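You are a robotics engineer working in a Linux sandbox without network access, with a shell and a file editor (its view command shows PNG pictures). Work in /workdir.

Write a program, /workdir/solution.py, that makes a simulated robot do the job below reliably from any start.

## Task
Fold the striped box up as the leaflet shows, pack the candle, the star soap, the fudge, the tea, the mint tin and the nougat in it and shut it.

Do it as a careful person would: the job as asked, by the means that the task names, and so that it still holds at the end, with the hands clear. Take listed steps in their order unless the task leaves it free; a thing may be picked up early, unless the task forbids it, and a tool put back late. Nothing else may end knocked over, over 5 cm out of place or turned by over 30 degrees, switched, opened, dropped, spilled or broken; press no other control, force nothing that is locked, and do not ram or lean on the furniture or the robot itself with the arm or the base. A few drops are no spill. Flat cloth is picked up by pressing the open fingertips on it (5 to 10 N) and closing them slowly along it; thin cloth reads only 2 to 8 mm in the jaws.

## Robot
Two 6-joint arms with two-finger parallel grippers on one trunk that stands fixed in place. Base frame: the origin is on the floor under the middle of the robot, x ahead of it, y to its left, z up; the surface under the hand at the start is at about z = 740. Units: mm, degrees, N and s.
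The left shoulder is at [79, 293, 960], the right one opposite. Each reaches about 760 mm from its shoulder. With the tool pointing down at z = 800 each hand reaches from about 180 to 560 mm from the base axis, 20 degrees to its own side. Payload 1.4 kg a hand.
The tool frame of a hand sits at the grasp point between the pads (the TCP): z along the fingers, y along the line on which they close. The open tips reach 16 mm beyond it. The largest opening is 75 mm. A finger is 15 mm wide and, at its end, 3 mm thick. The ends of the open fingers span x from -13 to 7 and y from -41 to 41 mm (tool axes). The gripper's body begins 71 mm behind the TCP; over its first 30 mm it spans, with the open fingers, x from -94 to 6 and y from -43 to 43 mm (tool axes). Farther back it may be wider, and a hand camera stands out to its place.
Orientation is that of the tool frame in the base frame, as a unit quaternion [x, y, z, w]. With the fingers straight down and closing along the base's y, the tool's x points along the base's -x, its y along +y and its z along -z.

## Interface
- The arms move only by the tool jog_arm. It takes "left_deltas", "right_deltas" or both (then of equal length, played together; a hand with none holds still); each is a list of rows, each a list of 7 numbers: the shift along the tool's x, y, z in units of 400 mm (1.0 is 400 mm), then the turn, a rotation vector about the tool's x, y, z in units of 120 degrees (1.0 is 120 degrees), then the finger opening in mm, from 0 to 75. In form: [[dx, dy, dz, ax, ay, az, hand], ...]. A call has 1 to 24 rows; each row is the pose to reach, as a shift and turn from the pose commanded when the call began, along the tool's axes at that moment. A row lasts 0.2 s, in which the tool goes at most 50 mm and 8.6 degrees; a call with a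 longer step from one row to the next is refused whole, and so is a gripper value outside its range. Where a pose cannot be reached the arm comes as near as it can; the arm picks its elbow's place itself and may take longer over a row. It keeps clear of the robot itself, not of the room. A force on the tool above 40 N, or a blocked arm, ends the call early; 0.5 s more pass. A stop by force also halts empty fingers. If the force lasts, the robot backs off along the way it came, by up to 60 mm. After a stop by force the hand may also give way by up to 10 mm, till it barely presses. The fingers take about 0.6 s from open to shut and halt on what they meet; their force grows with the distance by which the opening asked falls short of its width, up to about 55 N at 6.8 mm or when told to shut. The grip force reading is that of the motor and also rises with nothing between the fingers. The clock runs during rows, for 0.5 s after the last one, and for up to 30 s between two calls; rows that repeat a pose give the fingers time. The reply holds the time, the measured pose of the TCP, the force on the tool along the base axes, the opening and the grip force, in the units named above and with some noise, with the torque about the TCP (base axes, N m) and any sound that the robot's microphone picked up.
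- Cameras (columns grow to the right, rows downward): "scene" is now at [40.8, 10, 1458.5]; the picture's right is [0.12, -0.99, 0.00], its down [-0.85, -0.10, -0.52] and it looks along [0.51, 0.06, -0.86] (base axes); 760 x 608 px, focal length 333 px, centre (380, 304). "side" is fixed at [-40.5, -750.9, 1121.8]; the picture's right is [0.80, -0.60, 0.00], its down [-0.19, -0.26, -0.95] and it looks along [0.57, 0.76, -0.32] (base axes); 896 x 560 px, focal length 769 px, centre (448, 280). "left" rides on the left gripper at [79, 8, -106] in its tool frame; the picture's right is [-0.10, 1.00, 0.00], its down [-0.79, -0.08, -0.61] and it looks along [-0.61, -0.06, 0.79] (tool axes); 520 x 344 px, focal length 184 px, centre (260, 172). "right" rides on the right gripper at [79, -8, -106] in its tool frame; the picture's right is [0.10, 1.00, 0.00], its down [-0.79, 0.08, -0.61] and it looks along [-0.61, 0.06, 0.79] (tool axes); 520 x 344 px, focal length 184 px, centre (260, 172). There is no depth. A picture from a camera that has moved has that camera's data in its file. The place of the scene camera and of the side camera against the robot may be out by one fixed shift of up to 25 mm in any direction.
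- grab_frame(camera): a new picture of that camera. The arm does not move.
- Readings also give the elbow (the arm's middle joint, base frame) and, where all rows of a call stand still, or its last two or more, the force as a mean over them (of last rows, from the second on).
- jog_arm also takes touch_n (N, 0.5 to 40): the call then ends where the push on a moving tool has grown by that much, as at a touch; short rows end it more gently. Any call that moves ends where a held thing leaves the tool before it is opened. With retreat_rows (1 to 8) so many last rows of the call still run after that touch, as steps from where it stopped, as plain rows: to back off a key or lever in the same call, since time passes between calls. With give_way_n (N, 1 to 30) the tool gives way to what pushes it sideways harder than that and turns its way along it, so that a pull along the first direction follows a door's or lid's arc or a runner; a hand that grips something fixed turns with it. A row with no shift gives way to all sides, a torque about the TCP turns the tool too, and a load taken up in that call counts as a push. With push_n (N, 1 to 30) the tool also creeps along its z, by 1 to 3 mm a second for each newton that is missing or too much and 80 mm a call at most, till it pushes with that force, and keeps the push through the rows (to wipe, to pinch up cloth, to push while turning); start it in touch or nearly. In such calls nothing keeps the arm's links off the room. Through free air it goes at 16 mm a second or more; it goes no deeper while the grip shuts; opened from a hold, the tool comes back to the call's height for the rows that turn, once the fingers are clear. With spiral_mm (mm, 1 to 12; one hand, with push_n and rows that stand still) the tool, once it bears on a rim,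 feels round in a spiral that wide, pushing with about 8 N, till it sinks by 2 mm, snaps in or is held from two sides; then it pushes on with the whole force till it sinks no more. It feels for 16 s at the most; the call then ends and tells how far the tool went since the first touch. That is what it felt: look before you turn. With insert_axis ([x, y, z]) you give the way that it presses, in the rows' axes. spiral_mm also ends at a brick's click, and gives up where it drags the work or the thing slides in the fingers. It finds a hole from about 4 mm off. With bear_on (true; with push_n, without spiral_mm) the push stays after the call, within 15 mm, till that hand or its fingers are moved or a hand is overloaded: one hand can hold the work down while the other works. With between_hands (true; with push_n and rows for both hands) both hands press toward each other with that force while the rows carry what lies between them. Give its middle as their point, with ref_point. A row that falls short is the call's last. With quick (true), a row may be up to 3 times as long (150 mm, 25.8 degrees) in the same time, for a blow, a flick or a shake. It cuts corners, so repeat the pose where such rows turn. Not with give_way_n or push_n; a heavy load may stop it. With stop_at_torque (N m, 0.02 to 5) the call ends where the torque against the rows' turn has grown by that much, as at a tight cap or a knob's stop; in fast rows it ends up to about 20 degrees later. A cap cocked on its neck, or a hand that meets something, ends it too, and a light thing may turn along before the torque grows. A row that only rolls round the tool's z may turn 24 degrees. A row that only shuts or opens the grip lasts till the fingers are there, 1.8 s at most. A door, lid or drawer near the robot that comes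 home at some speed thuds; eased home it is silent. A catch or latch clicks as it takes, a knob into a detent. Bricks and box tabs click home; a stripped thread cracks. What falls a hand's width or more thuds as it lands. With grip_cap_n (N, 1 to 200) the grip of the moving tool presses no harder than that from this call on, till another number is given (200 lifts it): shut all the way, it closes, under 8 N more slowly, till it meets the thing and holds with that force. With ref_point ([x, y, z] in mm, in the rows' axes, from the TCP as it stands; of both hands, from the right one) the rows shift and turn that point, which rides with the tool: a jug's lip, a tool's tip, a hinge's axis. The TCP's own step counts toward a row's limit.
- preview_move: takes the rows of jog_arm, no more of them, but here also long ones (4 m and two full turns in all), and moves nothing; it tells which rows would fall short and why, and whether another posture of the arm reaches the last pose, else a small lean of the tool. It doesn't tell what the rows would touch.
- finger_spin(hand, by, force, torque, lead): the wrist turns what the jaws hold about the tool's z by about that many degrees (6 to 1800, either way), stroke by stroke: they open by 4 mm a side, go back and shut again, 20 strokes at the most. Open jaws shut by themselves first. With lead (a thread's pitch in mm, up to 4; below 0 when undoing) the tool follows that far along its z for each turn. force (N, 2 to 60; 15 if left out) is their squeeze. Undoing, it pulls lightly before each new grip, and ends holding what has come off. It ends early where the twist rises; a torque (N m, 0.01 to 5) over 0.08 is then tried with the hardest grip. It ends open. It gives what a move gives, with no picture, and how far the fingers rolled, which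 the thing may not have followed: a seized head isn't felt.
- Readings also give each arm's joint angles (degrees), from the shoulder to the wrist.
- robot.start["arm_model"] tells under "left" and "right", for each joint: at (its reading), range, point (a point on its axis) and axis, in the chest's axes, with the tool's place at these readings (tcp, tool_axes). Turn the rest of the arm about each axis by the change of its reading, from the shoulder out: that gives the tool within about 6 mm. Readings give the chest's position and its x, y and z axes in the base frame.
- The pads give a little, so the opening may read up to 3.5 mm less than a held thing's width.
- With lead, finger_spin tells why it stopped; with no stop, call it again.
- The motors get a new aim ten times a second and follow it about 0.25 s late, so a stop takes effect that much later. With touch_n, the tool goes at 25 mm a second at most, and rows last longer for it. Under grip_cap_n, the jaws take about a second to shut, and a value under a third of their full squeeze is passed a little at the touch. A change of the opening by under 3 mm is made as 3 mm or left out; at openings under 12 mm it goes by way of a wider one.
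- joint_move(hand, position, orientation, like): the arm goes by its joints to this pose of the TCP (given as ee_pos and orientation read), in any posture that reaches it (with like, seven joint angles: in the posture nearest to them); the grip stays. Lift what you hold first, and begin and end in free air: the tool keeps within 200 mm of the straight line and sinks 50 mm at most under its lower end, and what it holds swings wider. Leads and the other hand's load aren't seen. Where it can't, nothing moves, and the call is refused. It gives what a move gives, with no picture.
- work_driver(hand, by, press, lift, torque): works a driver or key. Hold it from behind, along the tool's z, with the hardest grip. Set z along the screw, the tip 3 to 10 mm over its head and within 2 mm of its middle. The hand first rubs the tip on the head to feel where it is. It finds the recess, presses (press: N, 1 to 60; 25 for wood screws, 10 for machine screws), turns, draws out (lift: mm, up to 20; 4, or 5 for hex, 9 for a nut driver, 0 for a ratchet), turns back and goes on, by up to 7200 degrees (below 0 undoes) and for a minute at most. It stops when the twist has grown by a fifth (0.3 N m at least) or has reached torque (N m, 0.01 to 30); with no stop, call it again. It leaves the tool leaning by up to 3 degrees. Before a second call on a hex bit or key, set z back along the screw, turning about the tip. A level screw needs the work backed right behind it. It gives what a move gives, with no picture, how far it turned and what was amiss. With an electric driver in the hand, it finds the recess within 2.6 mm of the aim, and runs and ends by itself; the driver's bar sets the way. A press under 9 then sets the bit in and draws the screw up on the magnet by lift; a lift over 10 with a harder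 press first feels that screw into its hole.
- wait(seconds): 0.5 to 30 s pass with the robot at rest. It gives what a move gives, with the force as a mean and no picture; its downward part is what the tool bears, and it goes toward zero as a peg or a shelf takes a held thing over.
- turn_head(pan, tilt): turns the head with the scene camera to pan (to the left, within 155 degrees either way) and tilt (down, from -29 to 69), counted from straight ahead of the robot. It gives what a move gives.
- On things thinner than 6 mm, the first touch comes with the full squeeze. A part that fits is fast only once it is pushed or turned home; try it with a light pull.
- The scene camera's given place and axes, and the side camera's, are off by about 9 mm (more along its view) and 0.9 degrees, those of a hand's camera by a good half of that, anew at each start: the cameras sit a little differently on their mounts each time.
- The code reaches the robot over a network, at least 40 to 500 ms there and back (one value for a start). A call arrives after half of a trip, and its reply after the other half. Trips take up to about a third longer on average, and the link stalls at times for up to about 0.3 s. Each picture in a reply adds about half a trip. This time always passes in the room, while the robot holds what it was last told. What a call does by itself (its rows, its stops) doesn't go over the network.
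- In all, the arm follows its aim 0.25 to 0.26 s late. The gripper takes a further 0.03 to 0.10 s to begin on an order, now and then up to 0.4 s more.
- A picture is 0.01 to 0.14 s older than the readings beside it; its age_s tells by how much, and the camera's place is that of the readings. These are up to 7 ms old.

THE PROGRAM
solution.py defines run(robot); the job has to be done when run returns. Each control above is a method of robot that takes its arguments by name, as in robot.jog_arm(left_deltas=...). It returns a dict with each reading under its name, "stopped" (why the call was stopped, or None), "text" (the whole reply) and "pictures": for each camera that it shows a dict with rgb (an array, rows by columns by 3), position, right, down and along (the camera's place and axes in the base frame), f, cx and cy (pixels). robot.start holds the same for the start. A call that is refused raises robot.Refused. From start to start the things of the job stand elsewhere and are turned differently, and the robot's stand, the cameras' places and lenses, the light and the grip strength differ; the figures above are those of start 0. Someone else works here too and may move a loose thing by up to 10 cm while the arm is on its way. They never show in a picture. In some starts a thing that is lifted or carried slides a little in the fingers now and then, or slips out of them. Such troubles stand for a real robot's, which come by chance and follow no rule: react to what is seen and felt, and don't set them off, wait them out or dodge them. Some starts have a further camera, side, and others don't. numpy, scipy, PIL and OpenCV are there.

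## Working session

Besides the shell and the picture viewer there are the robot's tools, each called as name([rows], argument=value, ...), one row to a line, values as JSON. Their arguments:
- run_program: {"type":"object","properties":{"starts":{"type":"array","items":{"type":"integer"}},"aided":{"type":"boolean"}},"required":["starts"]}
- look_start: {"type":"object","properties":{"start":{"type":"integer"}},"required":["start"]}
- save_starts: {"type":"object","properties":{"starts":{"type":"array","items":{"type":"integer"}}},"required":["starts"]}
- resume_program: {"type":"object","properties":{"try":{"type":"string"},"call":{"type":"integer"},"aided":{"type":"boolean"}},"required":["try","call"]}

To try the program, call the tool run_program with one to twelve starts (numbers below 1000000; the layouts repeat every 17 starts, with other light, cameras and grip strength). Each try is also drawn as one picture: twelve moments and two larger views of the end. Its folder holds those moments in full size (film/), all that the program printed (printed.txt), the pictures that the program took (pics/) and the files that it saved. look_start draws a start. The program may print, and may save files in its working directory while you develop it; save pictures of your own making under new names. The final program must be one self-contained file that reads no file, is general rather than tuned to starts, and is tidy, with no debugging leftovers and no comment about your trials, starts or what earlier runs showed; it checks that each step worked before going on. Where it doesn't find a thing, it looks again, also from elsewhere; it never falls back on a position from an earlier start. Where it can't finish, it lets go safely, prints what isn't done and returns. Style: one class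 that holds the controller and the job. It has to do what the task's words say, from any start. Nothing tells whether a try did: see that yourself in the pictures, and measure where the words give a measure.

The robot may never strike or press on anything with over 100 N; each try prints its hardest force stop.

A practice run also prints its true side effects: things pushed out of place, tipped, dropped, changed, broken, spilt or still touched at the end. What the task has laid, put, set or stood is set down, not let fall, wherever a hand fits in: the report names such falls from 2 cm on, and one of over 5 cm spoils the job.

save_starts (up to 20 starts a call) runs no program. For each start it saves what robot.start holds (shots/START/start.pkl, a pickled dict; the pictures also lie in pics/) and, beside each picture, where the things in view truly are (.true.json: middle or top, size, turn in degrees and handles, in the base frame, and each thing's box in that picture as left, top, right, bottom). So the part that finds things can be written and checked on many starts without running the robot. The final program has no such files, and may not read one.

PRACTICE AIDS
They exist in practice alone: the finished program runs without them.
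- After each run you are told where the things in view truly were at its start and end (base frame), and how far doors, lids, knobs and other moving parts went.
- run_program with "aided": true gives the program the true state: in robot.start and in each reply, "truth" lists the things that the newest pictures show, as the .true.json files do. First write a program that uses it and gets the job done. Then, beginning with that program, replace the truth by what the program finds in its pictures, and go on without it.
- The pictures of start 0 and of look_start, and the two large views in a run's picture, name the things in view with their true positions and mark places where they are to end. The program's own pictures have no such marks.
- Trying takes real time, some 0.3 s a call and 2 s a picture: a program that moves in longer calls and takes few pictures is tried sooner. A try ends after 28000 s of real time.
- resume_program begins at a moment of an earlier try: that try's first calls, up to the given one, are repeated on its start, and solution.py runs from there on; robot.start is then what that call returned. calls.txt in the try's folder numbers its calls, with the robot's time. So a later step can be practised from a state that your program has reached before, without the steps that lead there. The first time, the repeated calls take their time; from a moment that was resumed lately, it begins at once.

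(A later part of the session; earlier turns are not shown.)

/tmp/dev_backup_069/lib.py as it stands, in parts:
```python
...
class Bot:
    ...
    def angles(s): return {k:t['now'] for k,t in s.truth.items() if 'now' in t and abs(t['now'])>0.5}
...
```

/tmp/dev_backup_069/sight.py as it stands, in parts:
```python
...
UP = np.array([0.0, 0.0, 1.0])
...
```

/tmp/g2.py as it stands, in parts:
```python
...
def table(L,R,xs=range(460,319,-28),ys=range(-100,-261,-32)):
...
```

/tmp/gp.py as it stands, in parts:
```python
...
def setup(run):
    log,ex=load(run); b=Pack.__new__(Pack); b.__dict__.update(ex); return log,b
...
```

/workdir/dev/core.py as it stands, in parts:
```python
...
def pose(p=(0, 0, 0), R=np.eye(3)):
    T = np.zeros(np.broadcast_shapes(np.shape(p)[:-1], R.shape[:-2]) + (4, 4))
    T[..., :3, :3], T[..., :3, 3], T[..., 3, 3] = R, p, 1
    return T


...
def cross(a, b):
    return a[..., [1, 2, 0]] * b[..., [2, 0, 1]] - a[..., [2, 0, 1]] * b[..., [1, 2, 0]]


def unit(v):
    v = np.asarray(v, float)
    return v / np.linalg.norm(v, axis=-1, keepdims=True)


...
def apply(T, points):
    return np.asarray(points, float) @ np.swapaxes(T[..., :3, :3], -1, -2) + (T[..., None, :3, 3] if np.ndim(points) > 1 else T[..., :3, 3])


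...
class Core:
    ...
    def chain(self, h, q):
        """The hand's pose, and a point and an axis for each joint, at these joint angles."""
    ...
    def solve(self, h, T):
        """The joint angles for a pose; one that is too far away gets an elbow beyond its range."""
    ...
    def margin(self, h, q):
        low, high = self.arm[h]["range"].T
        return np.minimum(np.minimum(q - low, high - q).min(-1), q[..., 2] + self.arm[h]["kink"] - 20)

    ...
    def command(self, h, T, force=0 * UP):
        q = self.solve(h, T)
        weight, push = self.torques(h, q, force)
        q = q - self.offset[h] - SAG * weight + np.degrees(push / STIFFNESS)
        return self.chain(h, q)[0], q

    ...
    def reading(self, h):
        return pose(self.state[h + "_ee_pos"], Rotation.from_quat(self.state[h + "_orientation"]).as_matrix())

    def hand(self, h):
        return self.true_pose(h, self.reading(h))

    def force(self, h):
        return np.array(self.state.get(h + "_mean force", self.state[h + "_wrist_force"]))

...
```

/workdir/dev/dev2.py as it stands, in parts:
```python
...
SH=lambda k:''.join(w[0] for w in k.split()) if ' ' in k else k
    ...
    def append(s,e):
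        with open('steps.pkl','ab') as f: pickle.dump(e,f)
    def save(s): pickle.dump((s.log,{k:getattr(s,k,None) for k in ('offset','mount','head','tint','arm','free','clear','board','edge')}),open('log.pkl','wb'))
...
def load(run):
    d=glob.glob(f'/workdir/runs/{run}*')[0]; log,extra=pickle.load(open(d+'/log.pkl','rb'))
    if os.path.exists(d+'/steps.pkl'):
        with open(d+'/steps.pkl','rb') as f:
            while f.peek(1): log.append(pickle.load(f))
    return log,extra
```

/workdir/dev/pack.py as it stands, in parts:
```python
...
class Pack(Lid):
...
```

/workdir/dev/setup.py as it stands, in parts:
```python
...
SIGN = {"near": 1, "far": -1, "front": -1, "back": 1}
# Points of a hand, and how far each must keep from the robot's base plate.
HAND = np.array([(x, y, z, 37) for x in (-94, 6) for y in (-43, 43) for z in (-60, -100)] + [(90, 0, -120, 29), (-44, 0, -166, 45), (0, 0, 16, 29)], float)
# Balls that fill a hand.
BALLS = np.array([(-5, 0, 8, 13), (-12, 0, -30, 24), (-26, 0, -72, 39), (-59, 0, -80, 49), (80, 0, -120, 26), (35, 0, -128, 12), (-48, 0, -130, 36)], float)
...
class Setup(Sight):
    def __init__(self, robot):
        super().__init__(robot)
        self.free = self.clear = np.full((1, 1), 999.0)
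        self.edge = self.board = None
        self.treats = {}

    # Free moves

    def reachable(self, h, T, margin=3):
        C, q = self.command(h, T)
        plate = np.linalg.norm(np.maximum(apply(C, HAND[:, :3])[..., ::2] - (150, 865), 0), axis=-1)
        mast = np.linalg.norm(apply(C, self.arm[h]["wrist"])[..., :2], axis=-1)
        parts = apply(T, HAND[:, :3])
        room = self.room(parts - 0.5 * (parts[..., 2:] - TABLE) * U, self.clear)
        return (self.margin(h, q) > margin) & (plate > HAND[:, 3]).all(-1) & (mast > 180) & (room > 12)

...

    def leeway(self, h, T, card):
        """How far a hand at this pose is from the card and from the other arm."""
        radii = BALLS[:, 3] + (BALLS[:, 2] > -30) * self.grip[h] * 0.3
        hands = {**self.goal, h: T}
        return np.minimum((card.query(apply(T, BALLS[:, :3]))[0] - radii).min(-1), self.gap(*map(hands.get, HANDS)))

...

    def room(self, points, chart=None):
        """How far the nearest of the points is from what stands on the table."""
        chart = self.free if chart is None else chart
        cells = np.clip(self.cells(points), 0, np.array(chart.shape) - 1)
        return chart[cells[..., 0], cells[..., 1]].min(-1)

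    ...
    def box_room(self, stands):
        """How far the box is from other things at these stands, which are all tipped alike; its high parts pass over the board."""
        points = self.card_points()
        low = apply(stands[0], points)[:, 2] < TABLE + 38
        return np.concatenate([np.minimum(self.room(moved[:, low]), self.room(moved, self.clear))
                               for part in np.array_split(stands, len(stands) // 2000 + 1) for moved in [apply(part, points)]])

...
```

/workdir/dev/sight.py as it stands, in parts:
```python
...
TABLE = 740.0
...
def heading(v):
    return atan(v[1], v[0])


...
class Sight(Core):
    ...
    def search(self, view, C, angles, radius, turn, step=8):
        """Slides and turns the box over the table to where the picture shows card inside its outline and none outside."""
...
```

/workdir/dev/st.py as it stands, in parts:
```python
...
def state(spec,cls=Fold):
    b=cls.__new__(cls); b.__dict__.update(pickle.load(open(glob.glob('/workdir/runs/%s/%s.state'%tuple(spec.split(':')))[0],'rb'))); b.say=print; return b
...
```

```bash
cd /workdir; cat > /tmp/pvd.py <<'EOF_PY'
import pickle,glob,re,collections,sys; sys.path.insert(0,'/workdir/dev')
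from pack import *
np.set_printoptions(precision=1,suppress=True,linewidth=200)
ARMS=[];BODY=[]
for d in sorted(glob.glob('/workdir/runs/072*')):
    b=Pack.__new__(Pack); b.__dict__.update(pickle.load(open(d+'/log.pkl','rb'))[1])
    for o in pickle.load(open(d+'/pv.pkl','rb')):
        tag,h,line,w,st,text=o; b.state=st; s=HANDS[h=='left']
        m=re.search(r'\(row (\d+): ([^;]*); short by ([\d.]+) mm and ([\d.]+)',text)
        if m:
            k=int(m[1])-4
            if k<1 or float(m[4])>0.5 or 'meet' not in m[2]: continue
            X=pose(unit(line[0,:3,3]-line[1,:3,3])*float(m[3]))@line[k]; hit=True; why='arms' if 'other' in m[2] else 'body'; short=float(m[3])
        elif 'every' in text: X=line[-1]; hit=False; why=tag; short=0
        else: continue
        c=lambda h,T:b.chain(h,b.solve(h,T))
        e=dict(hit=hit,h=h,short=short,run=d[-1],w={h:w,s:st[s+'_width']},ch={h:c(h,X),s:c(s,b.reading(s))},q=b.solve(h,X))
        (ARMS if why=='arms' else BODY).append(e)
if __name__=='__main__':
    print(collections.Counter(e['short'] for e in ARMS).most_common(14))
    radii=np.r_[BALLS[:, 3], 36, 36, 37, 53, [40] * 5]
    def balls(C,joints,axes):
        motor = joints[..., 4:5, :] + np.c_[[45, 0, -67]] * axes[..., 4:5, :]
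        return np.concatenate([apply(C, BALLS[:, :3]), motor, np.linspace(joints[..., 3, :], joints[..., 2, :], 6, axis=-2)], -2)
    G=[];P=[]
    for e in ARMS:
        if e['hit']:
            L,R=(balls(*e['ch'][h]) for h in HANDS); D=np.linalg.norm(L[:,None]-R[None],axis=-1)-radii[:,None]-radii; G.append(D.min()); P.append(np.unravel_index(D.argmin(),D.shape))
    G=np.array(G);P=np.array(P); print(len(G),np.percentile(G,[1,5,25,50,75,95,99]))
    for i in range(16):
        g=G[(P==i).any(1)]
        if len(g): print(i,len(g),np.percentile(g,[5,50,95]))
    B=[e for e in BODY if e['hit']]; print(len(B))
    g=np.array([(np.linalg.norm(np.maximum(apply(e['ch'][e['h']][0], HAND[:, :3])[..., ::2] - (150, 865), 0), axis=-1)-HAND[:,3]).min() for e in B]); print(np.percentile(g,[1,5,25,50,75,95,99]))
    print(b.arm['right'])
EOF_PY
python /tmp/pvd.py
```

```text
[(0, 621), (4.0, 356), (6.0, 325), (5.0, 321), (7.0, 307), (8.0, 287), (3.0, 134), (9.0, 131), (10.0, 11)]
1872 [-37.5 -25.6 -12.5  -6.1  -1.    7.8  23.9]
0 53 [-37.3 -12.1  24.2]
1 39 [-35.1 -13.4   8.6]
2 70 [-30.3  -1.3  28.2]
3 650 [-31.6  -6.6  13.3]
4 422 [-28.8 -13.4   1.8]
5 18 [-17.1  -9.4  -5.9]
6 49 [-28.8  -9.1   0.1]
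7 73 [-28.5 -14.7   4.1]
8 81 [-19.8  -5.2   6.4]
9 1434 [-19.2  -4.6   8.1]
10 360 [-15.3  -2.7   5.1]
11 23 [-12.5  -4.7   4.8]
12 28 [-21.8 -12.4  -3.4]
13 6 [-21.1  -7.1   2.3]
14 8 [-5.8  1.   5.2]
15 2 [12.6 12.6 12.7]
651
[-37.  -34.8 -20.   -7.7   2.   33.6  61.3]
{'base': array([  60., -300.,  960.]), 'shoulder': np.float64(19.99722678302474), 'upper': np.float64(263.97660881222043), 'fore': np.float64(252.28287694570153), 'kink': np.float64(-13.770341570096662), 'neck': np.float64(74.03473808100898), 'wrist': array([ -43.9,   -0. , -166.2]), 'range': array([[-148.,  173.],
       [ -88.,  118.],
       [   2.,  175.],
       [ -88.,   88.],
       [   2.,  178.],
       [-118.,  118.]])}
```

```bash
cd /workdir; cat > /tmp/pvf.py <<'EOF_PY'
import sys; sys.path.insert(0,'/tmp')
from pvd import *
def links(ch,w):
    C,J,A=ch; z,pv,left=A[5],A[4],A[3]
    fr=lambda o,x,zz:pose(o,np.c_[x,np.cross(zz,x),zz])
    return np.array([C,C@pose([0,w/2,0]),C@pose([0,-w/2,0],np.diag([1.,-1,1])),fr(J[4],pv,z),fr(J[4],pv,unit(J[4]-J[3])),fr(J[3],left,unit(J[3]-J[2]))])
init={0:[(-20,0,-60,30),(-30,22,-85,28),(-30,-22,-85,28),(-70,25,-85,28),(-70,-25,-85,28),(-55,0,-62,25),(85,8,-118,20),(85,-8,-118,20),(60,0,-125,14),(30,0,-128,12),(-44,0,-130,34)],
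 1:[(0,3,10,8),(-4,5,-10,12),(-12,8,-35,18),(-35,8,-55,20)],3:[(0,0,0,36),(30,0,0,33)],4:[(-67,0,0,36),(-45,0,0,36),(-67,0,-35,36),(-20,0,-74,36),(-60,0,-70,30)],
 5:[(20,0,0,36),(-20,0,0,36),(0,0,-50,38),(0,0,-100,38),(0,0,-150,38),(0,0,-200,38),(0,0,-252,45)]}
P0=np.array([b for k in init for b in init[k]],float); link=np.array([k for k in init for b in init[k]])
idx=np.r_[np.arange(len(P0)),np.nonzero(link==1)[0]]; lk=np.r_[link,[2]*(link==1).sum()]
FA={h:np.array([links(e['ch'][h],e['w'][h]) for e in ARMS],np.float32)[:,lk] for h in HANDS}; HA=np.array([e['hit'] for e in ARMS])
FB=np.array([links(e['ch'][e['h']],e['w'][e['h']]) for e in BODY],np.float32)[:,lk]; HB=np.array([e['hit'] for e in BODY]); SB=np.array([1 if e['h']=='left' else -1 for e in BODY])
cen=lambda F,P:np.einsum('nkij,kj->nki',F[...,:3,:3],P[idx,:3].astype(np.float32))+F[...,:3,3]
def body(c,Q):
    # plate x,z ; plate bottom ; mast x,r ; own base r, top
    d1=np.stack([np.maximum(c[...,0]-Q[0],0),0*c[...,0],np.maximum(c[...,2]-Q[1],0)-np.maximum(Q[2]-c[...,2],0)],-1)
    d2=(c-[Q[3],0,0])*[1,1,0]
    d3=c-np.stack([60+0*c[...,0],300*SB[:,None]+0*c[...,0],np.minimum(c[...,2],Q[6])],-1)
    d=np.stack([d1,d2,d3],2); n=np.linalg.norm(d,axis=-1)+1e-6
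    return n-[0,Q[4],Q[5]],d/n[...,None]
Q0=np.array([150,865,800,0,40,50,960.])
def ev(P,Q,tau,sel=slice(None)):
    L,R=(cen(FA[h][sel],P) for h in HANDS); r=P[idx,3]
    n=np.sqrt(np.maximum((L*L).sum(-1)[:,:,None]+(R*R).sum(-1)[:,None]-2*L@R.transpose(0,2,1),1)); D=n-r[:,None]-r
    g=D.min((1,2)); W=np.exp(-(D-g[:,None,None])/tau); W/=W.sum((1,2),keepdims=True)
    dl=lambda g,H:np.where(H,np.clip(g,-5,8)*np.where(g>0,2,1),np.clip(g,-5,0))
    W*=dl(g,HA[sel])[:,None,None]; Wn=W/n
    gL=Wn.sum(2)[...,None]*L-Wn@R; gR=Wn.sum(1)[...,None]*R-Wn.transpose(0,2,1)@L
    G=np.zeros((len(idx),4)); G[:,:3]=np.einsum('nkij,nki->kj',FA['left'][sel][...,:3,:3],gL)+np.einsum('nkij,nki->kj',FA['right'][sel][...,:3,:3],gR); G[:,3]=-W.sum((0,2))-W.sum((0,1))
    c=cen(FB,P); d,u=body(c,Q); D=d-r[:,None]; gb=D.min((1,2)); W=np.exp(-(D-gb[:,None,None])/tau); W/=W.sum((1,2),keepdims=True); who=W.sum(1).argmax(1); W*=dl(gb,HB)[:,None,None]
    G[:,:3]+=np.einsum('nkij,nki->kj',FB[...,:3,:3],(W[...,None]*u).sum(2)); G[:,3]-=W.sum((0,2))
    wu=W[...,None]*u
    GQ=np.array([-wu[:,:,0,0].sum(),-np.maximum(u[:,:,0,2],0).ravel()@W[:,:,0].ravel(),-np.minimum(u[:,:,0,2],0).ravel()@W[:,:,0].ravel(),-wu[:,:,1,0].sum(),-W[:,:,1].sum(),-W[:,:,2].sum(),-wu[:,:,2,2].sum()])
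    GP=np.zeros_like(P); np.add.at(GP,idx,G)
    return g,gb,GP,GQ,who
x=np.r_[P0.ravel(),Q0]; x0=x.copy(); m=v=0
for it in range(1400):
    g,gb,GP,GQ,who=ev(x[:-7].reshape(-1,4),x[-7:],max(3*(1-it/1000),0.5)); G=np.r_[GP.ravel(),GQ]+0.15*(x-x0)
    m=0.9*m+0.1*G; v=0.99*v+0.01*G*G; x-=0.6*(1.05-it/1400)*m/(np.sqrt(v)+1)
    if it%350==349: print(it,np.percentile(g[HA],[.3,1,5,50,95,99,99.7]),np.percentile(g[~HA],[1,5]),np.percentile(gb[HB],[1,5,50,95,99,100]),np.percentile(gb[~HB],[1,5]),flush=True)
P=x[:-7].reshape(-1,4)
for k in init: print(k,[tuple(map(int,p.round())) for p in P[link==k]])
print(x[-7:],np.bincount(who[HB])); np.save('/tmp/pvx.npy',x)
for i in np.argsort(-gb*HB)[:10]: e=BODY[i]; print(gb[i].round(),e['h'],e['q'].round(),e['ch'][e['h']][0][:3,3].round(),e['run'])
EOF_PY
time python /tmp/pvf.py
```

```text
349 [-15.3 -12.2  -8.3  -1.1   5.7  10.6  15.2] [-9.2 -4.7] [-21.7  -7.8  -0.4   5.3  10.   21.9] [-8.7 -0.5]
699 [-14.8 -11.5  -8.2  -1.1   5.9  10.6  15.3] [-9.1 -4.3] [-21.4  -7.9  -0.5   5.1   9.5  21.8] [-9.  -0.5]
1049 [-14.5 -11.5  -8.2  -1.1   5.8  10.7  15.2] [-9.2 -4.5] [-21.4  -8.   -0.5   5.1   9.5  21.7] [-9.  -0.5]
1399 [-14.5 -11.5  -8.2  -1.1   5.8  10.7  15.2] [-9.2 -4.5] [-21.4  -8.   -0.5   5.1   9.5  21.7] [-9.  -0.5]
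0 [(-20, 16, -57, 4), (-21, 40, -80, 7), (-14, -42, -80, 6), (-85, 36, -76, 9), (-89, -33, -79, 9), (-48, -7, -75, 1), (91, -23, -130, 0), (98, 1, -120, 7), (36, 0, -122, 5), (79, 7, -129, 2), (-51, 4, -147, 25)]
1 [(35, 10, 8, 1), (-35, 38, 18, 0), (1, 26, -55, 6), (-91, 21, -54, 8)]
3 [(6, 1, 17, 27), (4, -1, -4, 29)]
4 [(-73, 0, 8, 32), (-29, 0, -10, 31), (-73, 1, -22, 29), (-1, 0, -70, 48), (-58, 0, -76, 4)]
5 [(21, 4, 16, 27), (-14, -7, 19, 32), (-1, 5, -34, 40), (-2, 12, -80, 31), (1, 15, -146, 34), (-7, 5, -201, 32), (6, -18, -255, 45)]
[163.3 860.4 776.8  -8.5  18.2  61.5 982.3] [525   1 125]
22.0 right [-45.  11. 134.  66.  51.  -6.] [ 215. -311.  899.] 5
13.0 right [  34.   19.  141.   54.  117. -111.] [ 241. -314.  822.] 8
12.0 right [ 11.  12. 133.  60.  65. -35.] [ 180. -230.  854.] 5
12.0 right [-40.  -7. 151.  36.  49. -41.] [ 227. -327.  840.] 3
11.0 right [  7. -21. 145.  37. 110.  16.] [ 265. -322.  885.] 3
11.0 right [ 34.  17. 160. -31.  87.  89.] [278. -87. 774.] 8
10.0 left [ 10. -18. 134.  75. 103.  -6.] [164. 276. 935.] 8
9.0 left [-42.  51. 134. -60. 134. -92.] [257. -75. 783.] 8
9.0 right [ 31. -26. 146.  36.  87.  16.] [ 226. -177.  891.] 5
9.0 left [-14.  -8. 160.  19.  46. -73.] [251. 342. 812.] 5
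real	5m23.122s
user	6m50.918s
sys	0m55.289s
```

```bash
cd /workdir; python - <<'EOF_PY'
s=open('/tmp/pvf.py').read()
s=s.replace("init={0:[(-20,0,-60,30),(-30,22,-85,28),(-30,-22,-85,28),(-70,25,-85,28),(-70,-25,-85,28),(-55,0,-62,25),(85,8,-118,20),(85,-8,-118,20),(60,0,-125,14),(30,0,-128,12),(-44,0,-130,34)],\n 1:[(0,3,10,8),(-4,5,-10,12),(-12,8,-35,18),(-35,8,-55,20)],3:[(0,0,0,36),(30,0,0,33)],4:[(-67,0,0,36),(-45,0,0,36),(-67,0,-35,36),(-20,0,-74,36),(-60,0,-70,30)],\n 5:[(20,0,0,36),(-20,0,0,36),(0,0,-50,38),(0,0,-100,38),(0,0,-150,38),(0,0,-200,38),(0,0,-252,45)]}",
"init={0:[(-15,30,-80,14),(-15,-30,-80,14),(-48,30,-80,14),(-48,-30,-80,14),(-80,30,-78,14),(-80,-30,-78,14),(-80,0,-78,14),(-30,0,-80,20),(88,10,-122,12),(88,-10,-122,12),(60,0,-125,10),(30,0,-125,10),(-48,0,-140,27)],\n 1:[(0,3,10,6),(-4,5,-15,9),(-10,12,-48,12),(-45,12,-54,12),(-82,14,-54,12)],3:[(0,0,0,30)],4:[(-73,0,8,32),(-30,0,-10,31),(-73,0,-22,29),(0,0,-70,48)],\n 5:[(21,4,16,27),(-14,-7,19,32),(0,5,-34,40),(0,12,-80,31),(0,15,-140,34),(0,5,-200,34),(0,0,-252,45)]}")
s=s.replace("range(1400)","range(260)").replace("it/1000","it/200").replace("it/1400","it/260").replace("it%350==349","it%130==129").replace("+0.15*(x-x0)","+1.5*(x-x0)")
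s+='''
r=P[idx,3]; L,R=(cen(FA[h],P) for h in HANDS); D=np.linalg.norm(L[:,:,None]-R[:,None],axis=-1)-r[:,None]-r
key=np.array([hash(e['ch'][HANDS[e['h']=='left']][0].tobytes()) for e in ARMS])
print('per placement',np.array([[g[HA&(key==k)].mean(),g[HA&(key==k)].std()] for k in set(key)]).T)
for i in np.argsort(-g*HA)[:10]: a,c=np.unravel_index(D[i].argmin(),D[i].shape); print(g[i].round(),lk[a],P[idx[a]].round(),lk[c],P[idx[c]].round(),ARMS[i]['w'],ARMS[i]['h'])
'''
s=s.replace("for i in np.argsort(-gb*HB)[:10]","for i in np.argsort(-gb*HB)[:0]").replace("/tmp/pvx.npy","/tmp/pvx2.npy")
open('/tmp/pvf2.py','w').write(s)
EOF_PY
time python /tmp/pvf2.py
```

```text
129 [-12.6 -10.6  -7.6  -1.    5.4   9.8  12.4] [-7.4 -3.9] [-24.2  -8.8  -1.6   5.2   9.3  29.8] [-7.  -4.2]
259 [-12.7 -10.5  -7.5  -1.    5.4  10.2  13. ] [-7.5 -3.9] [-24.   -8.3  -1.7   5.2   9.4  29.2] [-6.7 -4.5]
0 [(-12, 35, -76, 9), (-9, -38, -81, 6), (-47, 40, -85, 4), (-50, -38, -86, 4), (-86, 41, -75, 5), (-87, -40, -74, 6), (-101, 1, -85, 6), (-34, 3, -79, 6), (98, 2, -120, 6), (89, -19, -129, 2), (73, 6, -125, 5), (29, -1, -122, 6), (-46, 1, -147, 28)]
1 [(4, 3, 15, 3), (0, 13, -11, 5), (2, 25, -55, 5), (-46, 24, -33, 4), (-91, 21, -55, 7)]
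3 [(4, -1, -3, 29)]
4 [(-73, 0, 7, 31), (-30, 1, -9, 30), (-73, 1, -22, 29), (-2, 0, -71, 48)]
5 [(21, 5, 17, 27), (-13, -8, 19, 32), (-1, 5, -33, 40), (-2, 13, -79, 31), (0, 18, -143, 34), (-8, 6, -200, 35), (4, -5, -253, 50)]
[163.7 867.5 785.6  -6.9  30.   64.6 976.6] [513   1 137]
per placement [[-0.  -1.3 -1.  -0.7  0.1 -1.9 -1.5 -0.9 -1.6 -1.  -1.3 -1.5 -1.5 -1.8 -0.9  0.5 -0.2 -0.6 -2.   1.2 -1.4 -1.  -1.1 -2.   0.1 -2.1 -0.7 -0.7 -1.  -1.3 -1.2 -0.7 -1.5 -1.  -2.3 -1.6]
 [ 4.5  3.3  3.2  3.8  3.7  4.5  4.2  3.1  3.1  3.7  4.5  4.6  4.2  4.   3.3  4.   3.5  2.5  3.8  4.4  3.7  3.2  3.3  5.5  4.5  3.4  4.2  3.9  5.   3.9  3.4  2.7  3.8  3.3  4.2  3.9]]
17.0 0 [  98.    2. -120.    6.] 4 [-73.  -0.   7.  31.] {'right': np.int64(0), 'left': 0.0} right
15.0 0 [  98.    2. -120.    6.] 4 [-73.  -0.   7.  31.] {'left': np.int64(75), 'right': 6.0} left
14.0 4 [-73.   1. -22.  29.] 4 [-30.   1.  -9.  30.] {'right': np.int64(0), 'left': 74.9} right
14.0 2 [-91.  21. -55.   7.] 4 [-73.  -0.   7.  31.] {'left': np.int64(75), 'right': 6.0} left
13.0 4 [-73.  -0.   7.  31.] 0 [-101.    1.  -85.    6.] {'left': np.int64(75), 'right': 0.0} left
13.0 2 [-91.  21. -55.   7.] 4 [-73.  -0.   7.  31.] {'left': np.int64(75), 'right': 6.8} left
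13.0 1 [ -0.  13. -11.   5.] 1 [-91.  21. -55.   7.] {'right': np.int64(75), 'left': 74.8} right
12.0 0 [-101.    1.  -85.    6.] 4 [-73.  -0.   7.  31.] {'left': np.int64(0), 'right': 0.0} left
12.0 2 [-46.  24. -33.   4.] 4 [-73.  -0.   7.  31.] {'left': np.int64(75), 'right': 0.0} left
12.0 4 [-73.  -0.   7.  31.] 0 [ -46.    1. -147.   28.] {'left': np.int64(75), 'right': 0.0} left
real	1m30.837s
user	1m30.071s
sys	0m27.157s
```

```bash
cd /workdir; sq(){ sed -E 's/ +/ /g; s/\[ /[/g' | cut -c1-${1:-200}; }; echo == 2; awk '($1>=452 && $1<=480) || $1>=596' runs/071_start2/log.txt | sq 230; echo == 8;  awk '$1>=95 && $1<=125' runs/071_start8/log.txt | sq 150; echo == 5;  awk '$1>=600 && $1<=612' runs/071_start5/log.txt | sq 150
```

```text
== 2
453 930s upright tip [-27.6 55.2 211.4] e [-0.7 0.2 2.4] F [-2. 1. 1.] w 1.4 24.6 ns=90 nbe=85 nfe=90 front=90 top=95 flap=-2 lid=11 inner=86 ffe=90 fbe=84 fs=90 [431 -168 1 y-179 t1]
457 939s DONE raise the back wall ns=90 nbe=85 nfe=90 front=90 top=95 inner=86 ffe=90 fbe=84 fs=90 [430 -168 0 y-179 t0]
457 939s route [417.7 -232.6] 180.0 [385.5 -223.2] 140.0 n 285 slack 18.0 toll 1.0 5
463 957s see right 0.84 200 [0.9 9.2 -4.9] -1.0
465 962s pinched tip [120.5 196.8 87.7] e [-0.4 0.9 0.7] F [0. 0. -0.] w 0.7 57.0 ns=90 nbe=86 nfe=90 front=90 top=95 inner=86 ffe=90 fbe=84 fs=90 [433 -178 29 y141 t25]
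467 970s twisted near wing tip [58.5 189.5 97.9] e [0.5 2. -0.9] F [1. 2. 1.] w 0.7 56.8 ns=90 nbe=86 nfe=90 nw=154 front=90 top=94 lid=5 inner=86 ffe=90 fbe=84 fs=90 [431 -178 28 y140 t24]
470 974s DONE crease the near wing ns=90 nbe=86 nfe=90 nw=86 front=90 top=94 inner=86 ffe=90 fbe=84 fs=90 [431 -178 29 y140 t25]
475 985s pinched tip [59.3 -66.7 23.8] e [1.1 0.3 1.2] F [3. 0. 1.] w 0.0 9.3 ns=90 nbe=84 nfe=90 nw=86 front=90 top=93 inner=86 ffe=90 fbe=84 fs=89 [422 -195 0 y144 t0]
475 985s TROUBLE the left hand didn't get the card ns=90 nbe=84 nfe=90 nw=86 front=90 top=93 inner=86 ffe=90 fbe=84 fs=89 [422 -195 0 y144 t0]
596 1232s put tip [1. -26. 9.8] e [1. -0.5 2.1] F [1. -0. 0.] w 23.4 15.0 ns=89 nbe=85 nfe=90 nw=86 back=20 front=90 top=91 flap=75 inner=88 fw=86 ffe=90 fbe=84 fs=89 [416 -67 0 y174 t0]
599 1234s lies nougat [-1.9 -29.4 10. ] 0 [416 -67 0 y174 t0]
599 1234s DONE pack the nougat ns=89 nbe=85 nfe=90 nw=86 back=20 front=90 top=91 flap=75 inner=88 fw=86 ffe=90 fbe=84 fs=89 [416 -67 0 y174 t0]
602 1240s see scene 0.85 325 [0. -0. 0.] 0.0
609 1262s lid over tip [4.7 42.3 62. ] e [1.2 -1. 2.7] F [-0. 2. 2.] w 74.9 0.0 ns=89 nbe=90 nfe=90 nw=86 back=90 front=90 top=91 flap=75 lid=58 inner=88 fw=86 ffe=90 fbe=84 fs=89 [418 -56 0 y173 t0]
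614 1269s entered tip [4.8 -63.1 63.5] e [1.3 -4.9 -4.3] F [0. -0. -2.] w 0.0 38.8 ns=89 nbe=90 nfe=90 nw=86 back=90 front=90 top=91 flap=118 lid=62 inner=88 fw=86 ffe=90 fbe=90 fs=89 [418 -44 0 y173 t0]
617 1272s down tip [5. 37.5 45.7] e [1.5 -1.3 0.8] F [2. 3. 8.] w 74.9 0.1 ns=89 nbe=90 nfe=90 nw=86 back=90 front=90 top=91 flap=39 lid=86 inner=88 fw=86 ffe=90 fbe=90 fs=89 [418 -44 0 y173 t0]
623 1282s see scene 0.55 163 [1. -24.2 -0.3] -0.3
623 1282s TROUBLE the box wasn't found ns=89 nbe=89 nfe=90 nw=86 back=82 front=90 top=91 flap=64 lid=52 inner=88 fw=87 ffe=90 fbe=89 fs=89 [418 -44 0 y173 t0]
624 1282s see scene 0.67 210 [0.5 -25.2 -0.2] -0.3 back 90>120~4(82) lid 90>89~2(52)
626 1290s see right 0.15 10 [0.2 2.2 -0. ] -0.3 back 120>111~9(64) lid 89>89~5(55)
628 1296s see scene 0.49 134 [16.7 -86.1 -0.1] -18.9
628 1296s TROUBLE the box wasn't found ns=89 nbe=89 nfe=90 nw=86 back=64 front=90 top=91 flap=64 lid=55 inner=88 fw=86 ffe=90 fbe=89 fs=89 [408 48 0 y155 t0]
629 1296s see scene 0.62 201 [16.9 -86.1 -0.1] -18.2 back 120>48~2(64) lid 89>124~3(55)
631 1305s see right 0.55 97 [48.3 -48.5 -0.1] -8.6 back 48>51~3(62) lid 124>124~3(56)
633 1311s see scene 0.64 222 [43.3 -27.3 0.1] -8.8
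633 1311s route [346.4 40.2] 145.3 [406.4 -129.8] 175.3 n 272 slack 25.0 toll 228.6 20
633 1311s TROUBLE the box is out of reach ns=89 nbe=87 nfe=90 nw=86 back=62 front=90 top=91 flap=64 lid=56 inner=88 fw=86 ffe=90 fbe=88 fs=89 [383 91 0 y147 t0]
634 1311s see scene 0.90 278 [0.2 0.6 0.4] 0.3 back 46>47~2(62) lid 123>51~2(56)
637 1325s see right 0.00 43 [-0.5 -5.5 0. ] -4.8 back 47>47~5(8) lid 51>51~4(93)
640 1333s see scene 0.43 167 [8.8 49.9 -0. ] 6.6
640 1333s TROUBLE the box wasn't found ns=89 nbe=85 nfe=90 nw=86 back=8 front=90 top=91 flap=60 lid=93 inner=88 fw=86 ffe=90 fbe=87 fs=89 [348 54 0 y154 t0]
640 1333s Traceback (most recent call last): | File "/workdir/dev/dev2.py", line 46, in run | File "/workdir/dev/dev2.py", line 55, in job | File "/workdir/dev/pack.py", line 150, in attempt | File "/workdir/dev/lid.py", line 109,
== 8
98 333s stroke 15 None tip [-98.3 -2. 16.9] e [-2.6 -2. -3.9] F [-1. 1. 11.] w 46.6 3.6 fs=59 [413 -224 0 y149 t0]
102 338s see right 0.99 105 [10.2 -0.3 0.4] 0.8 fs 27>24~3(26)
110 354s stroke 24 None tip [-86.1 -0.6 14.1] e [5.2 -0.6 -8. ] F [4. -1. 15.] w 41.1 0.1 fs=101 [414 -225 0 y150 t0]
114 359s see right 0.97 101 [-2.5 -0.1 0.6] 0.5 fs 36>56~2(54)
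114 359s DONE raise the far side fs=54 [413 -225 0 y150 t0]
114 359s route [393.4 -270.2] 150.5 [373.4 -270.2] 110.5 n 3405 slack 25.0 toll 72.5 7
114 359s TROUBLE the box is out of reach fs=54 [413 -225 0 y150 t0]
117 372s see scene 0.99 217 [1.6 1.8 0.4] -0.4 ns 0>0~3(0)
119 377s see right 0.97 145 [-0.2 0.8 0.5] -0.0 ns 0>-0~3(0)
119 377s route [390.4 -271.6] 150.1 [390.4 -281.6] 120.1 n 3685 slack 25.0 toll 9.0 5
122 396s pinched tip [-93.4 4.4 38.2] e [2.9 0.9 2.8] F [0. 0. 2.] w 3.1 24.8 fs=53 [388 -210 0 y150 t0]
== 5
600 1242s see scene 0.89 221 [0.1 -0.1 -0.3] 0.1 back 22>22~1(21)
602 1250s gripped nougat tip [-227. -184.4 16.9] e [-0.9 -0.1 1.9] F [-2. 0. 1.] w 23.2 15.8 inner=92 top=87 front=90 nfe=90 ffe=90 ns=89 fs=89 nbe=84
605 1257s put tip [-0.5 -24.6 12. ] e [-0.5 -0.6 4. ] F [1. -2. 7.] w 23.2 15.3 inner=92 top=87 front=90 nfe=90 ffe=90 ns=89 fs=89 nbe=84 nw=87 back=2
608 1260s lies nougat [-1. -21.4 10. ] 0 [417 -25 0 y172 t0]
608 1260s TROUBLE the nougat isn't in the box inner=92 top=87 front=90 nfe=90 ffe=90 ns=89 fs=89 nbe=84 nw=87 back=21 fbe=84 flap=76 fw=86 [417 -25 0 
```

```bash
cd /workdir; sq(){ sed -E 's/ +/ /g; s/\[ /[/g; s/(ns|nfe|ffe|fs|front|top|inner|nbe|fbe)=[0-9-]+ //g' | cut -c1-${1:-200}; }; for s in 4 5 8; do grep -E "lid over|entered| down tip|shut tip" runs/071_start$s/log.txt | sq; done; for s in 1 3; do grep -E "lid over|entered| down tip|shut tip" runs/070_start$s/log.txt | sq; done; dev/M 071_start2 3 0.8 -13:-7
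```

```text
660 1365s lid over tip [3.6 42.8 62.1] e [0.1 -0.5 2.8] F [0. 2. 2.] w 74.9 0.1 flap=76 nw=86 lid=61 fw=86 back=90 [410 -88 0 y161 t0]
665 1371s entered tip [3.7 -60.8 67.7] e [0.2 -2.7 -0.2] F [-2. -1. 0.] w 0.0 35.5 flap=107 nw=86 lid=74 fw=86 back=90 [411 -88 0 y161 t0]
668 1375s down tip [3.4 41.1 42.4] e [-0.1 2.3 -2.6] F [2. 2. 3.] w 74.9 0.0 flap=88 nw=86 lid=92 fw=86 back=90 [411 -88 0 y161 t0]
675 1385s shut tip [50.7 462.9 221.2] e [0.8 -1.5 -2.8] F [-2. 0. -1.] w 74.9 0.1 flap=88 nw=88 lid=92 fw=88 back=90 [411 -88 0 y161 t0]
622 1292s lid over tip [5.3 42.7 62.3] e [1.8 -0.6 3. ] F [-0. 1. 3.] w 74.9 0.4 nw=87 back=90 lid=62 flap=76 fw=86 [417 -21 0 y172 t0]
627 1299s entered tip [4.3 -60. 67.2] e [0.8 -1.9 -0.7] F [3. 0. -0.] w 0.0 41.4 nw=87 back=90 lid=75 flap=116 fw=86 [417 -21 0 y172 t0]
630 1302s down tip [4.6 41. 43.9] e [1.1 2.2 -1. ] F [3. 3. 6.] w 74.9 0.1 nw=87 back=90 lid=92 flap=88 fw=86 [417 -21 0 y172 t0]
637 1312s shut tip [96.5 520.2 222.1] e [-2.1 0. -1.9] F [-2. 2. 1.] w 74.9 0.1 nw=88 back=90 lid=92 flap=88 fw=88 [417 -21 0 y172 t0]
565 1326s lid over tip [3.4 43. 62. ] e [-0.1 -0.3 2.6] F [-0. 1. 2.] w 75.0 0.0 nw=87 back=90 flap=77 lid=61 fw=86 [390 -103 0 y170 t0]
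570 1334s entered tip [5. -59.1 68.8] e [1.5 -1. 1. ] F [-0. -1. 0.] w 0.0 39.8 nw=87 back=90 flap=114 lid=74 fw=86 [390 -103 0 y170 t0]
573 1338s down tip [3.4 41.1 43.1] e [-0.1 2.3 -1.9] F [2. 2. 4.] w 75.0 0.1 nw=87 back=90 flap=88 lid=92 fw=86 [390 -103 0 y170 t0]
580 1347s shut tip [77.8 445.7 222.3] e [-1.6 0.5 -1.7] F [-2. 0. -1.] w 75.0 0.1 nw=88 back=90 flap=88 lid=92 fw=88 [390 -103 0 y170 t0]
636 1419s lid over tip [4.5 42. 61.8] e [1. -1.3 2.5] F [3. 1. 2.] w 75.0 0.0 back=90 nw=85 flap=76 lid=61 fw=87 [393 -95 0 y179 t0]
641 1427s entered tip [4.7 -60.3 67.1] e [1.2 -2.2 -0.7] F [1. -1. 1.] w 0.0 36.7 back=90 nw=85 flap=110 lid=74 fw=87 [393 -95 0 y179 t0]
644 1431s down tip [4. 40.8 42.8] e [0.5 2. -2.1] F [1. 0. 2.] w 75.0 0.2 back=90 nw=85 flap=88 lid=92 fw=87 [393 -95 0 y179 t0]
651 1442s shut tip [125.5 428.2 223.9] e [-1.4 -0.2 -0.1] F [0. -1. -1.] w 75.0 0.1 back=90 nw=88 flap=87 lid=93 fw=88 [393 -95 0 y179 t0]
637 1288s lid over tip [4.4 43.2 61.9] e [0.9 -0.1 2.6] F [-0. 1. 2.] w 74.9 0.0 fw=85 lid=62 flap=75 back=90 nw=86 [355 -118 0 y180 t0]
642 1295s entered tip [5. -60.4 66.9] e [1.5 -2.3 -1. ] F [-1. -0. 0.] w 0.0 39.5 fw=85 lid=76 flap=113 back=90 nw=86 [355 -118 0 y180 t0]
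645 1298s down tip [4.7 41.7 43.3] e [1.2 2.9 -1.6] F [1. 2. 5.] w 74.9 0.0 fw=85 lid=92 flap=88 back=90 nw=86 [355 -118 0 y180 t0]
652 1307s shut tip [108.9 400.3 220.3] e [-0.1 -2.4 -3.7] F [-1. -0. -1.] w 74.9 0.0 fw=88 lid=92 flap=88 back=90 nw=88 [355 -118 0 y180 t0]
6
```

View /workdir/v/m.png

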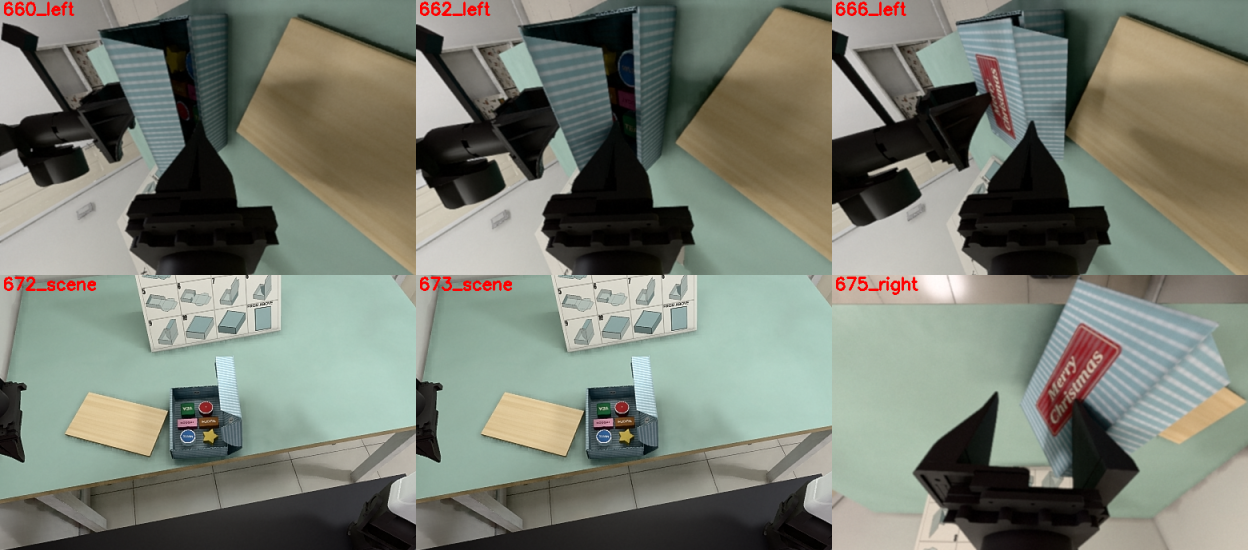

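```bash
cd /workdir; cat > dev/tr.py <<'EOF_PY'
# trace of both fingertips in the true box frame (own frame tied at the first call): tr.py RUN lo hi
import sys; sys.path.insert(0,'/workdir/dev')
from dev2 import *
from pack import *
np.set_printoptions(precision=0,suppress=True,linewidth=200)
log,ex=load(sys.argv[1]); b=Pack.__new__(Pack); b.__dict__.update(ex); lo,hi=map(int,sys.argv[2:4]); last={}
for e in log:
    if lo<=e['n']<=hi:
        b.state=e['state']; B=e['box']; t=e['tb']
        ch={SH(k):round(v) for k,v in e['ang'].items() if abs(v-last.get(k,999))>1.5 and last}; last={**e['ang'],**{k:v for k,v in last.items() if SH(k) not in ch}}
        print(e['n'],e['name'][:4],*[f"{h[0].upper()} {apply(inv(B),b.tip(h))} F{B[:3,:3].T@b.force(h)} w{b.state[h+'_width']:.0f}" for h in HANDS],np.array(t['centre'][:2]),t['yaw'],'own',B[:2,3],round(heading(B[:3,0])),ch)
EOF_PY
python dev/tr.py 071_start2 602 617 | sed -E 's/ +/ /g; s/\[ /[/g'; python dev/tr.py 071_start4 653 661 | sed -E 's/ +/ /g; s/\[ /[/g'
```

```text
602 grab L [173. -326. 224.] F[1. -0. 1.] w32 R [100. 470. 225.] F[-1. 1. -0.] w20 [416. -67.] 174.0 own [410. -67.] 173 {}
603 jog_ L [4. -85. 84.] F[4. -1. 0.] w0 R [101. 470. 225.] F[-0. -0. -0.] w20 [416. -67.] 174.0 own [410. -66.] 173 {}
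604 jog_ L [3. -76. 33.] F[-1. 0. 1.] w0 R [101. 470. 225.] F[0. 0. -0.] w20 [416. -67.] 174.0 own [410. -66.] 173 {}
605 jog_ L [3. -76. 33.] F[-0. 0. 1.] w0 R [6. 289. 63.] F[1. -0. 1.] w0 [416. -67.] 174.0 own [410. -66.] 173 {}
606 jog_ L [3. -76. 33.] F[1. -1. 0.] w0 R [6. 243. 21.] F[-2. 1. -1.] w0 [416. -67.] 174.0 own [410. -66.] 173 {}
607 jog_ L [3. -76. 33.] F[0. 0. 1.] w0 R [4. 138. 156.] F[-1. 1. -1.] w0 [416. -67.] 174.0 own [410. -66.] 173 {'lid': 6}
608 jog_ L [4. -76. 32.] F[0. -1. 0.] w0 R [4. 53. 80.] F[1. 0. 2.] w75 [418. -56.] 173.0 own [410. -66.] 173 {'nbe': 90, 'back': 90, 'lid': 41}
609 jog_ L [4. -76. 32.] F[-0. -1. 0.] w0 R [5. 42. 62.] F[-0. 2. 2.] w75 [418. -56.] 173.0 own [410. -66.] 173 {'lid': 58}
610 jog_ L [4. -103. 80.] F[-0. 0. -2.] w0 R [5. 42. 62.] F[0. 2. 2.] w75 [418. -56.] 173.0 own [410. -66.] 173 {'fbe': 90}
611 grab L [4. -103. 80.] F[-0. 0. -2.] w0 R [5. 42. 62.] F[0. 2. 2.] w75 [418. -56.] 173.0 own [410. -66.] 173 {}
612 jog_ L [4. -60. 74.] F[3. -2. -1.] w0 R [5. 42. 62.] F[1. 1. 5.] w75 [418. -56.] 173.0 own [410. -66.] 173 {'flap': 104}
613 grab L [4. -60. 74.] F[3. -2. -1.] w0 R [5. 42. 62.] F[1. 1. 5.] w75 [418. -56.] 173.0 own [410. -66.] 173 {}
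614 jog_ L [5. -63. 64.] F[0. -0. -2.] w0 R [6. 32. 62.] F[3. 5. 7.] w75 [418. -44.] 173.0 own [410. -66.] 173 {'flap': 118, 'lid': 62}
615 jog_ L [3. -103. 70.] F[-4. 1. -2.] w0 R [5. 35. 58.] F[0. -0. 3.] w75 [418. -44.] 173.0 own [410. -66.] 173 {'flap': 73, 'lid': 67}
616 jog_ L [3. -103. 70.] F[-3. 0. -1.] w0 R [5. 38. 46.] F[2. 3. 8.] w75 [418. -44.] 173.0 own [410. -66.] 173 {'flap': 40, 'lid': 86}
617 grab L [3. -103. 70.] F[-3. 0. -1.] w0 R [5. 38. 46.] F[2. 3. 8.] w75 [418. -44.] 173.0 own [410. -66.] 173 {}
653 grab L [259. -305. 223.] F[-2. -0. -0.] w32 R [50. 467. 224.] F[0. -0. -0.] w32 [408. -98.] 161.0 own [438. -90.] 163 {}
654 jog_ L [3. -85. 84.] F[-6. -1. -0.] w0 R [50. 467. 224.] F[0. 1. -1.] w32 [408. -98.] 161.0 own [438. -90.] 163 {}
655 jog_ L [4. -74. 33.] F[6. -1. 1.] w0 R [50. 467. 224.] F[1. -1. -1.] w32 [408. -98.] 161.0 own [438. -90.] 163 {}
656 jog_ L [3. -74. 34.] F[4. -1. 1.] w0 R [2. 289. 61.] F[1. 1. 1.] w0 [408. -98.] 161.0 own [438. -90.] 163 {}
657 jog_ L [3. -74. 34.] F[3. -0. 0.] w0 R [4. 245. 19.] F[-3. 3. -1.] w0 [408. -98.] 161.0 own [438. -90.] 163 {}
658 jog_ L [3. -74. 34.] F[2. 1. 1.] w0 R [4. 139. 158.] F[-1. 1. -2.] w0 [408. -98.] 161.0 own [438. -90.] 163 {'lid': 7}
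659 jog_ L [3. -74. 34.] F[2. -1. 0.] w0 R [3. 56. 80.] F[-0. 0. 3.] w75 [410. -88.] 161.0 own [438. -90.] 163 {'lid': 42, 'back': 90, 'fbe': 90}
660 jog_ L [3. -74. 34.] F[2. -1. 0.] w0 R [4. 43. 62.] F[0. 2. 2.] w75 [410. -88.] 161.0 own [438. -90.] 163 {'lid': 61}
661 jog_ L [4. -103. 78.] F[-1. 0. -2.] w0 R [4. 43. 62.] F[0. 1. 2.] w75 [410. -88.] 161.0 own [438. -90.] 163 {}
```

```bash
cd /workdir; cp -r dev /tmp/dev_backup_071; python - <<'EOF_PY'
import re
s=open('dev/setup.py').read()
a=s.index('# Points of a hand, and how far'); b=s.index('# Balls that fill a hand.')
s=s[:a]+'''# Balls that outline an arm where it has to keep clear of the robot: in the frames of the hand, of each finger, of the wrist and of the forearm.
FINGER = [(4, 3, 15, 3), (0, 13, -11, 5), (2, 25, -55, 5), (-46, 24, -33, 4), (-91, 21, -55, 7)]
HULL = [[(x, side * y, z, r) for x, y, z, r in ((-11, 37, -79, 8), (-48, 39, -85, 4), (-87, 41, -75, 6), (89, 17, -127, 3)) for side in (1, -1)]
        + [(-101, 0, -85, 6), (98, 0, -120, 7), (70, 0, -125, 6), (29, 0, -122, 6), (-46, 0, -147, 28)],
        FINGER, [(x, -y, z, r) for x, y, z, r in FINGER],
        [(4, 0, -3, 29), (-73, 0, 7, 31), (-30, 0, -9, 30), (-73, 0, -22, 29), (-2, 0, -71, 48)],
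        [(21, 5, 17, 27), (-13, -8, 19, 32), (0, 5, -33, 40), (0, 13, -79, 31), (0, 18, -143, 34), (0, 6, -200, 35), (0, 0, -252, 50)]]
HULL_RADII = np.concatenate(HULL)[:, 3]
'''+s[b:]
a=s.index('    def reachable(self'); b=s.index('    def leeway(')
s=s[:a]+'''    def hull(self, h, q, width=40):
        """The middles of the balls that outline an arm at these joint angles."""
        C, joints, axes = self.chain(h, q)
        link = lambda j, x, z: pose(joints[..., j, :], np.stack([x, cross(z, x), z], -1))
        neck, forearm = (link(j, axes[..., j, :], unit(joints[..., j, :] - joints[..., j - 1, :])) for j in (4, 3))
        links = C, C @ pose(V * width / 2), C @ pose(-V * width / 2), neck, forearm
        return np.concatenate([apply(T, np.array(balls)[:, :3]) for T, balls in zip(links, HULL)], -2)

    def reachable(self, h, T, margin=3, width=40):
        """Whether a hand can take a pose, with its arm clear of the robot's base plate, shoulder and mast, and of the things on the table."""
        C, q = self.command(h, T)
        balls = self.hull(h, q, width)
        plate = np.linalg.norm(np.maximum(balls[..., ::2] - (164, 868), 0), axis=-1)
        shoulder = np.linalg.norm(balls - self.arm[h]["base"] - UP * np.minimum(balls[..., 2:] - 960, 17), axis=-1) - 65
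        body = (np.minimum(plate, shoulder) - HULL_RADII).min(-1)
        mast = np.linalg.norm(apply(C, self.arm[h]["wrist"])[..., :2], axis=-1)
        parts = apply(T, BALLS[:, :3])
        room = self.room(parts - 0.5 * (parts[..., 2:] - TABLE) * U, self.clear, BALLS[:, 3])
        return (self.margin(h, q) > margin) & (body > margin + 4 + self.caution) & (mast > 180) & (room > 0)

    def gap(self, left, right, widths=(40, 40)):
        """How much room there is between the two arms with the hands at these poses."""
        a, b = (self.hull(h, self.command(h, T)[1], width) for h, T, width in zip(HANDS, (left, right), widths))
        squares = dot(a, a) + np.swapaxes(dot(b, b), -1, -2) - 2 * a @ np.swapaxes(b, -1, -2)
        return (np.sqrt(abs(squares)) - HULL_RADII[:, None] - HULL_RADII).min((-1, -2)) - 5 - self.caution

'''+s[b:]
s=s.replace('''    def room(self, points, chart=None):
        """How far the nearest of the points is from what stands on the table."""
        chart = self.free if chart is None else chart
        cells = np.clip(self.cells(points), 0, np.array(chart.shape) - 1)
        return chart[cells[..., 0], cells[..., 1]].min(-1)''','''    def room(self, points, chart, radii=0):
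        """How far the nearest of the points, or of balls round them, is from what a chart shows."""
        cells = np.clip(self.cells(points), 0, np.array(chart.shape) - 1)
        return (chart[cells[..., 0], cells[..., 1]] - radii).min(-1)''').replace("self.room(moved[:, low]),","self.room(moved[:, low], self.free),")
s=s.replace("        self.treats = {}\n","        self.treats = {}\n        self.caution = 0\n")
open('dev/setup.py','w').write(s)
EOF_PY
cat > /tmp/pve.py <<'EOF_PY'
import sys; sys.path.insert(0,'/tmp')
from pvd import *
def H(e,h):
    b.chain=lambda h_,q:e['ch'][h]; return b.hull(h,None,e['w'][h])
g=np.array([(np.linalg.norm(H(e,'left')[:,None]-H(e,'right'),axis=-1)-HULL_RADII[:,None]-HULL_RADII).min() for e in ARMS if e['hit']]); print(np.percentile(g,[1,5,50,90,95,99,100]))
def body(e):
    h=e['h']; balls=H(e,h)
    plate = np.linalg.norm(np.maximum(balls[..., ::2] - (164, 868), 0), axis=-1)
    shoulder = np.linalg.norm(balls - b.arm[h]["base"] - UP * np.minimum(balls[..., 2:] - 960, 17), axis=-1) - 65
    return (np.minimum(plate, shoulder) - HULL_RADII).min(-1)
g=np.array([body(e) for e in BODY if e['hit']]); print(np.percentile(g,[1,5,50,90,95,99,100]))
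del b.chain
from dev2 import load
for run,ns in (('071_start6',(420,421,491)),('071_start9',(419,420,494)),('071_start13',(461,464)),('071_start7',(227,230,450,453)),('071_start15',(441,455))):
    log,ex=load(run); b.__dict__.update(ex); E={e['n']:e for e in log}
    for n in ns:
        b.state=E[n]['state']; e=dict(h='right',w={h:b.state[h+'_width'] for h in HANDS},ch={h:Pack.chain(b,h,b.solve(h,b.reading(h))) for h in HANDS})
        print(run,n,(np.linalg.norm(H(e,'left')[:,None]-H(e,'right'),axis=-1)-HULL_RADII[:,None]-HULL_RADII).min().round(),body(e).round()); del b.chain
EOF_PY
python /tmp/pve.py; grep -n "HAND\b\|HAND\[" dev/*.py
```

```text
[-13.3  -8.8  -0.8   4.1   6.    9.2  14.3]
[-24.   -9.3  -2.7   2.5   4.4   8.6  28.2]
071_start6 420 -5.0 146.0
071_start6 421 -5.0 146.0
071_start6 491 -4.0 145.0
071_start9 419 -5.0 150.0
071_start9 420 0.0 150.0
071_start9 494 -4.0 150.0
071_start13 461 1.0 150.0
071_start13 464 2.0 150.0
071_start7 227 430.0 -19.0
071_start7 230 430.0 -19.0
071_start7 450 6.0 149.0
071_start7 453 -2.0 148.0
071_start15 441 506.0 7.0
071_start15 455 482.0 9.0
```

```bash
cd /workdir; grep -h calibrated runs/071*/log.txt | cut -c1-34 | awk '{printf "%s/%s ", $4,$6}'; echo; dev/M 071_start0 3 0.8 5:11
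```

```text
4/6 5/6 5/6 5/6 6/6 10/10 6/6 10/10 6/6 9/10 6/6 10/10 6/6 9/10 6/6 10/10 6/6 9/10 6/6 10/10 6/6 10/10 
6
```

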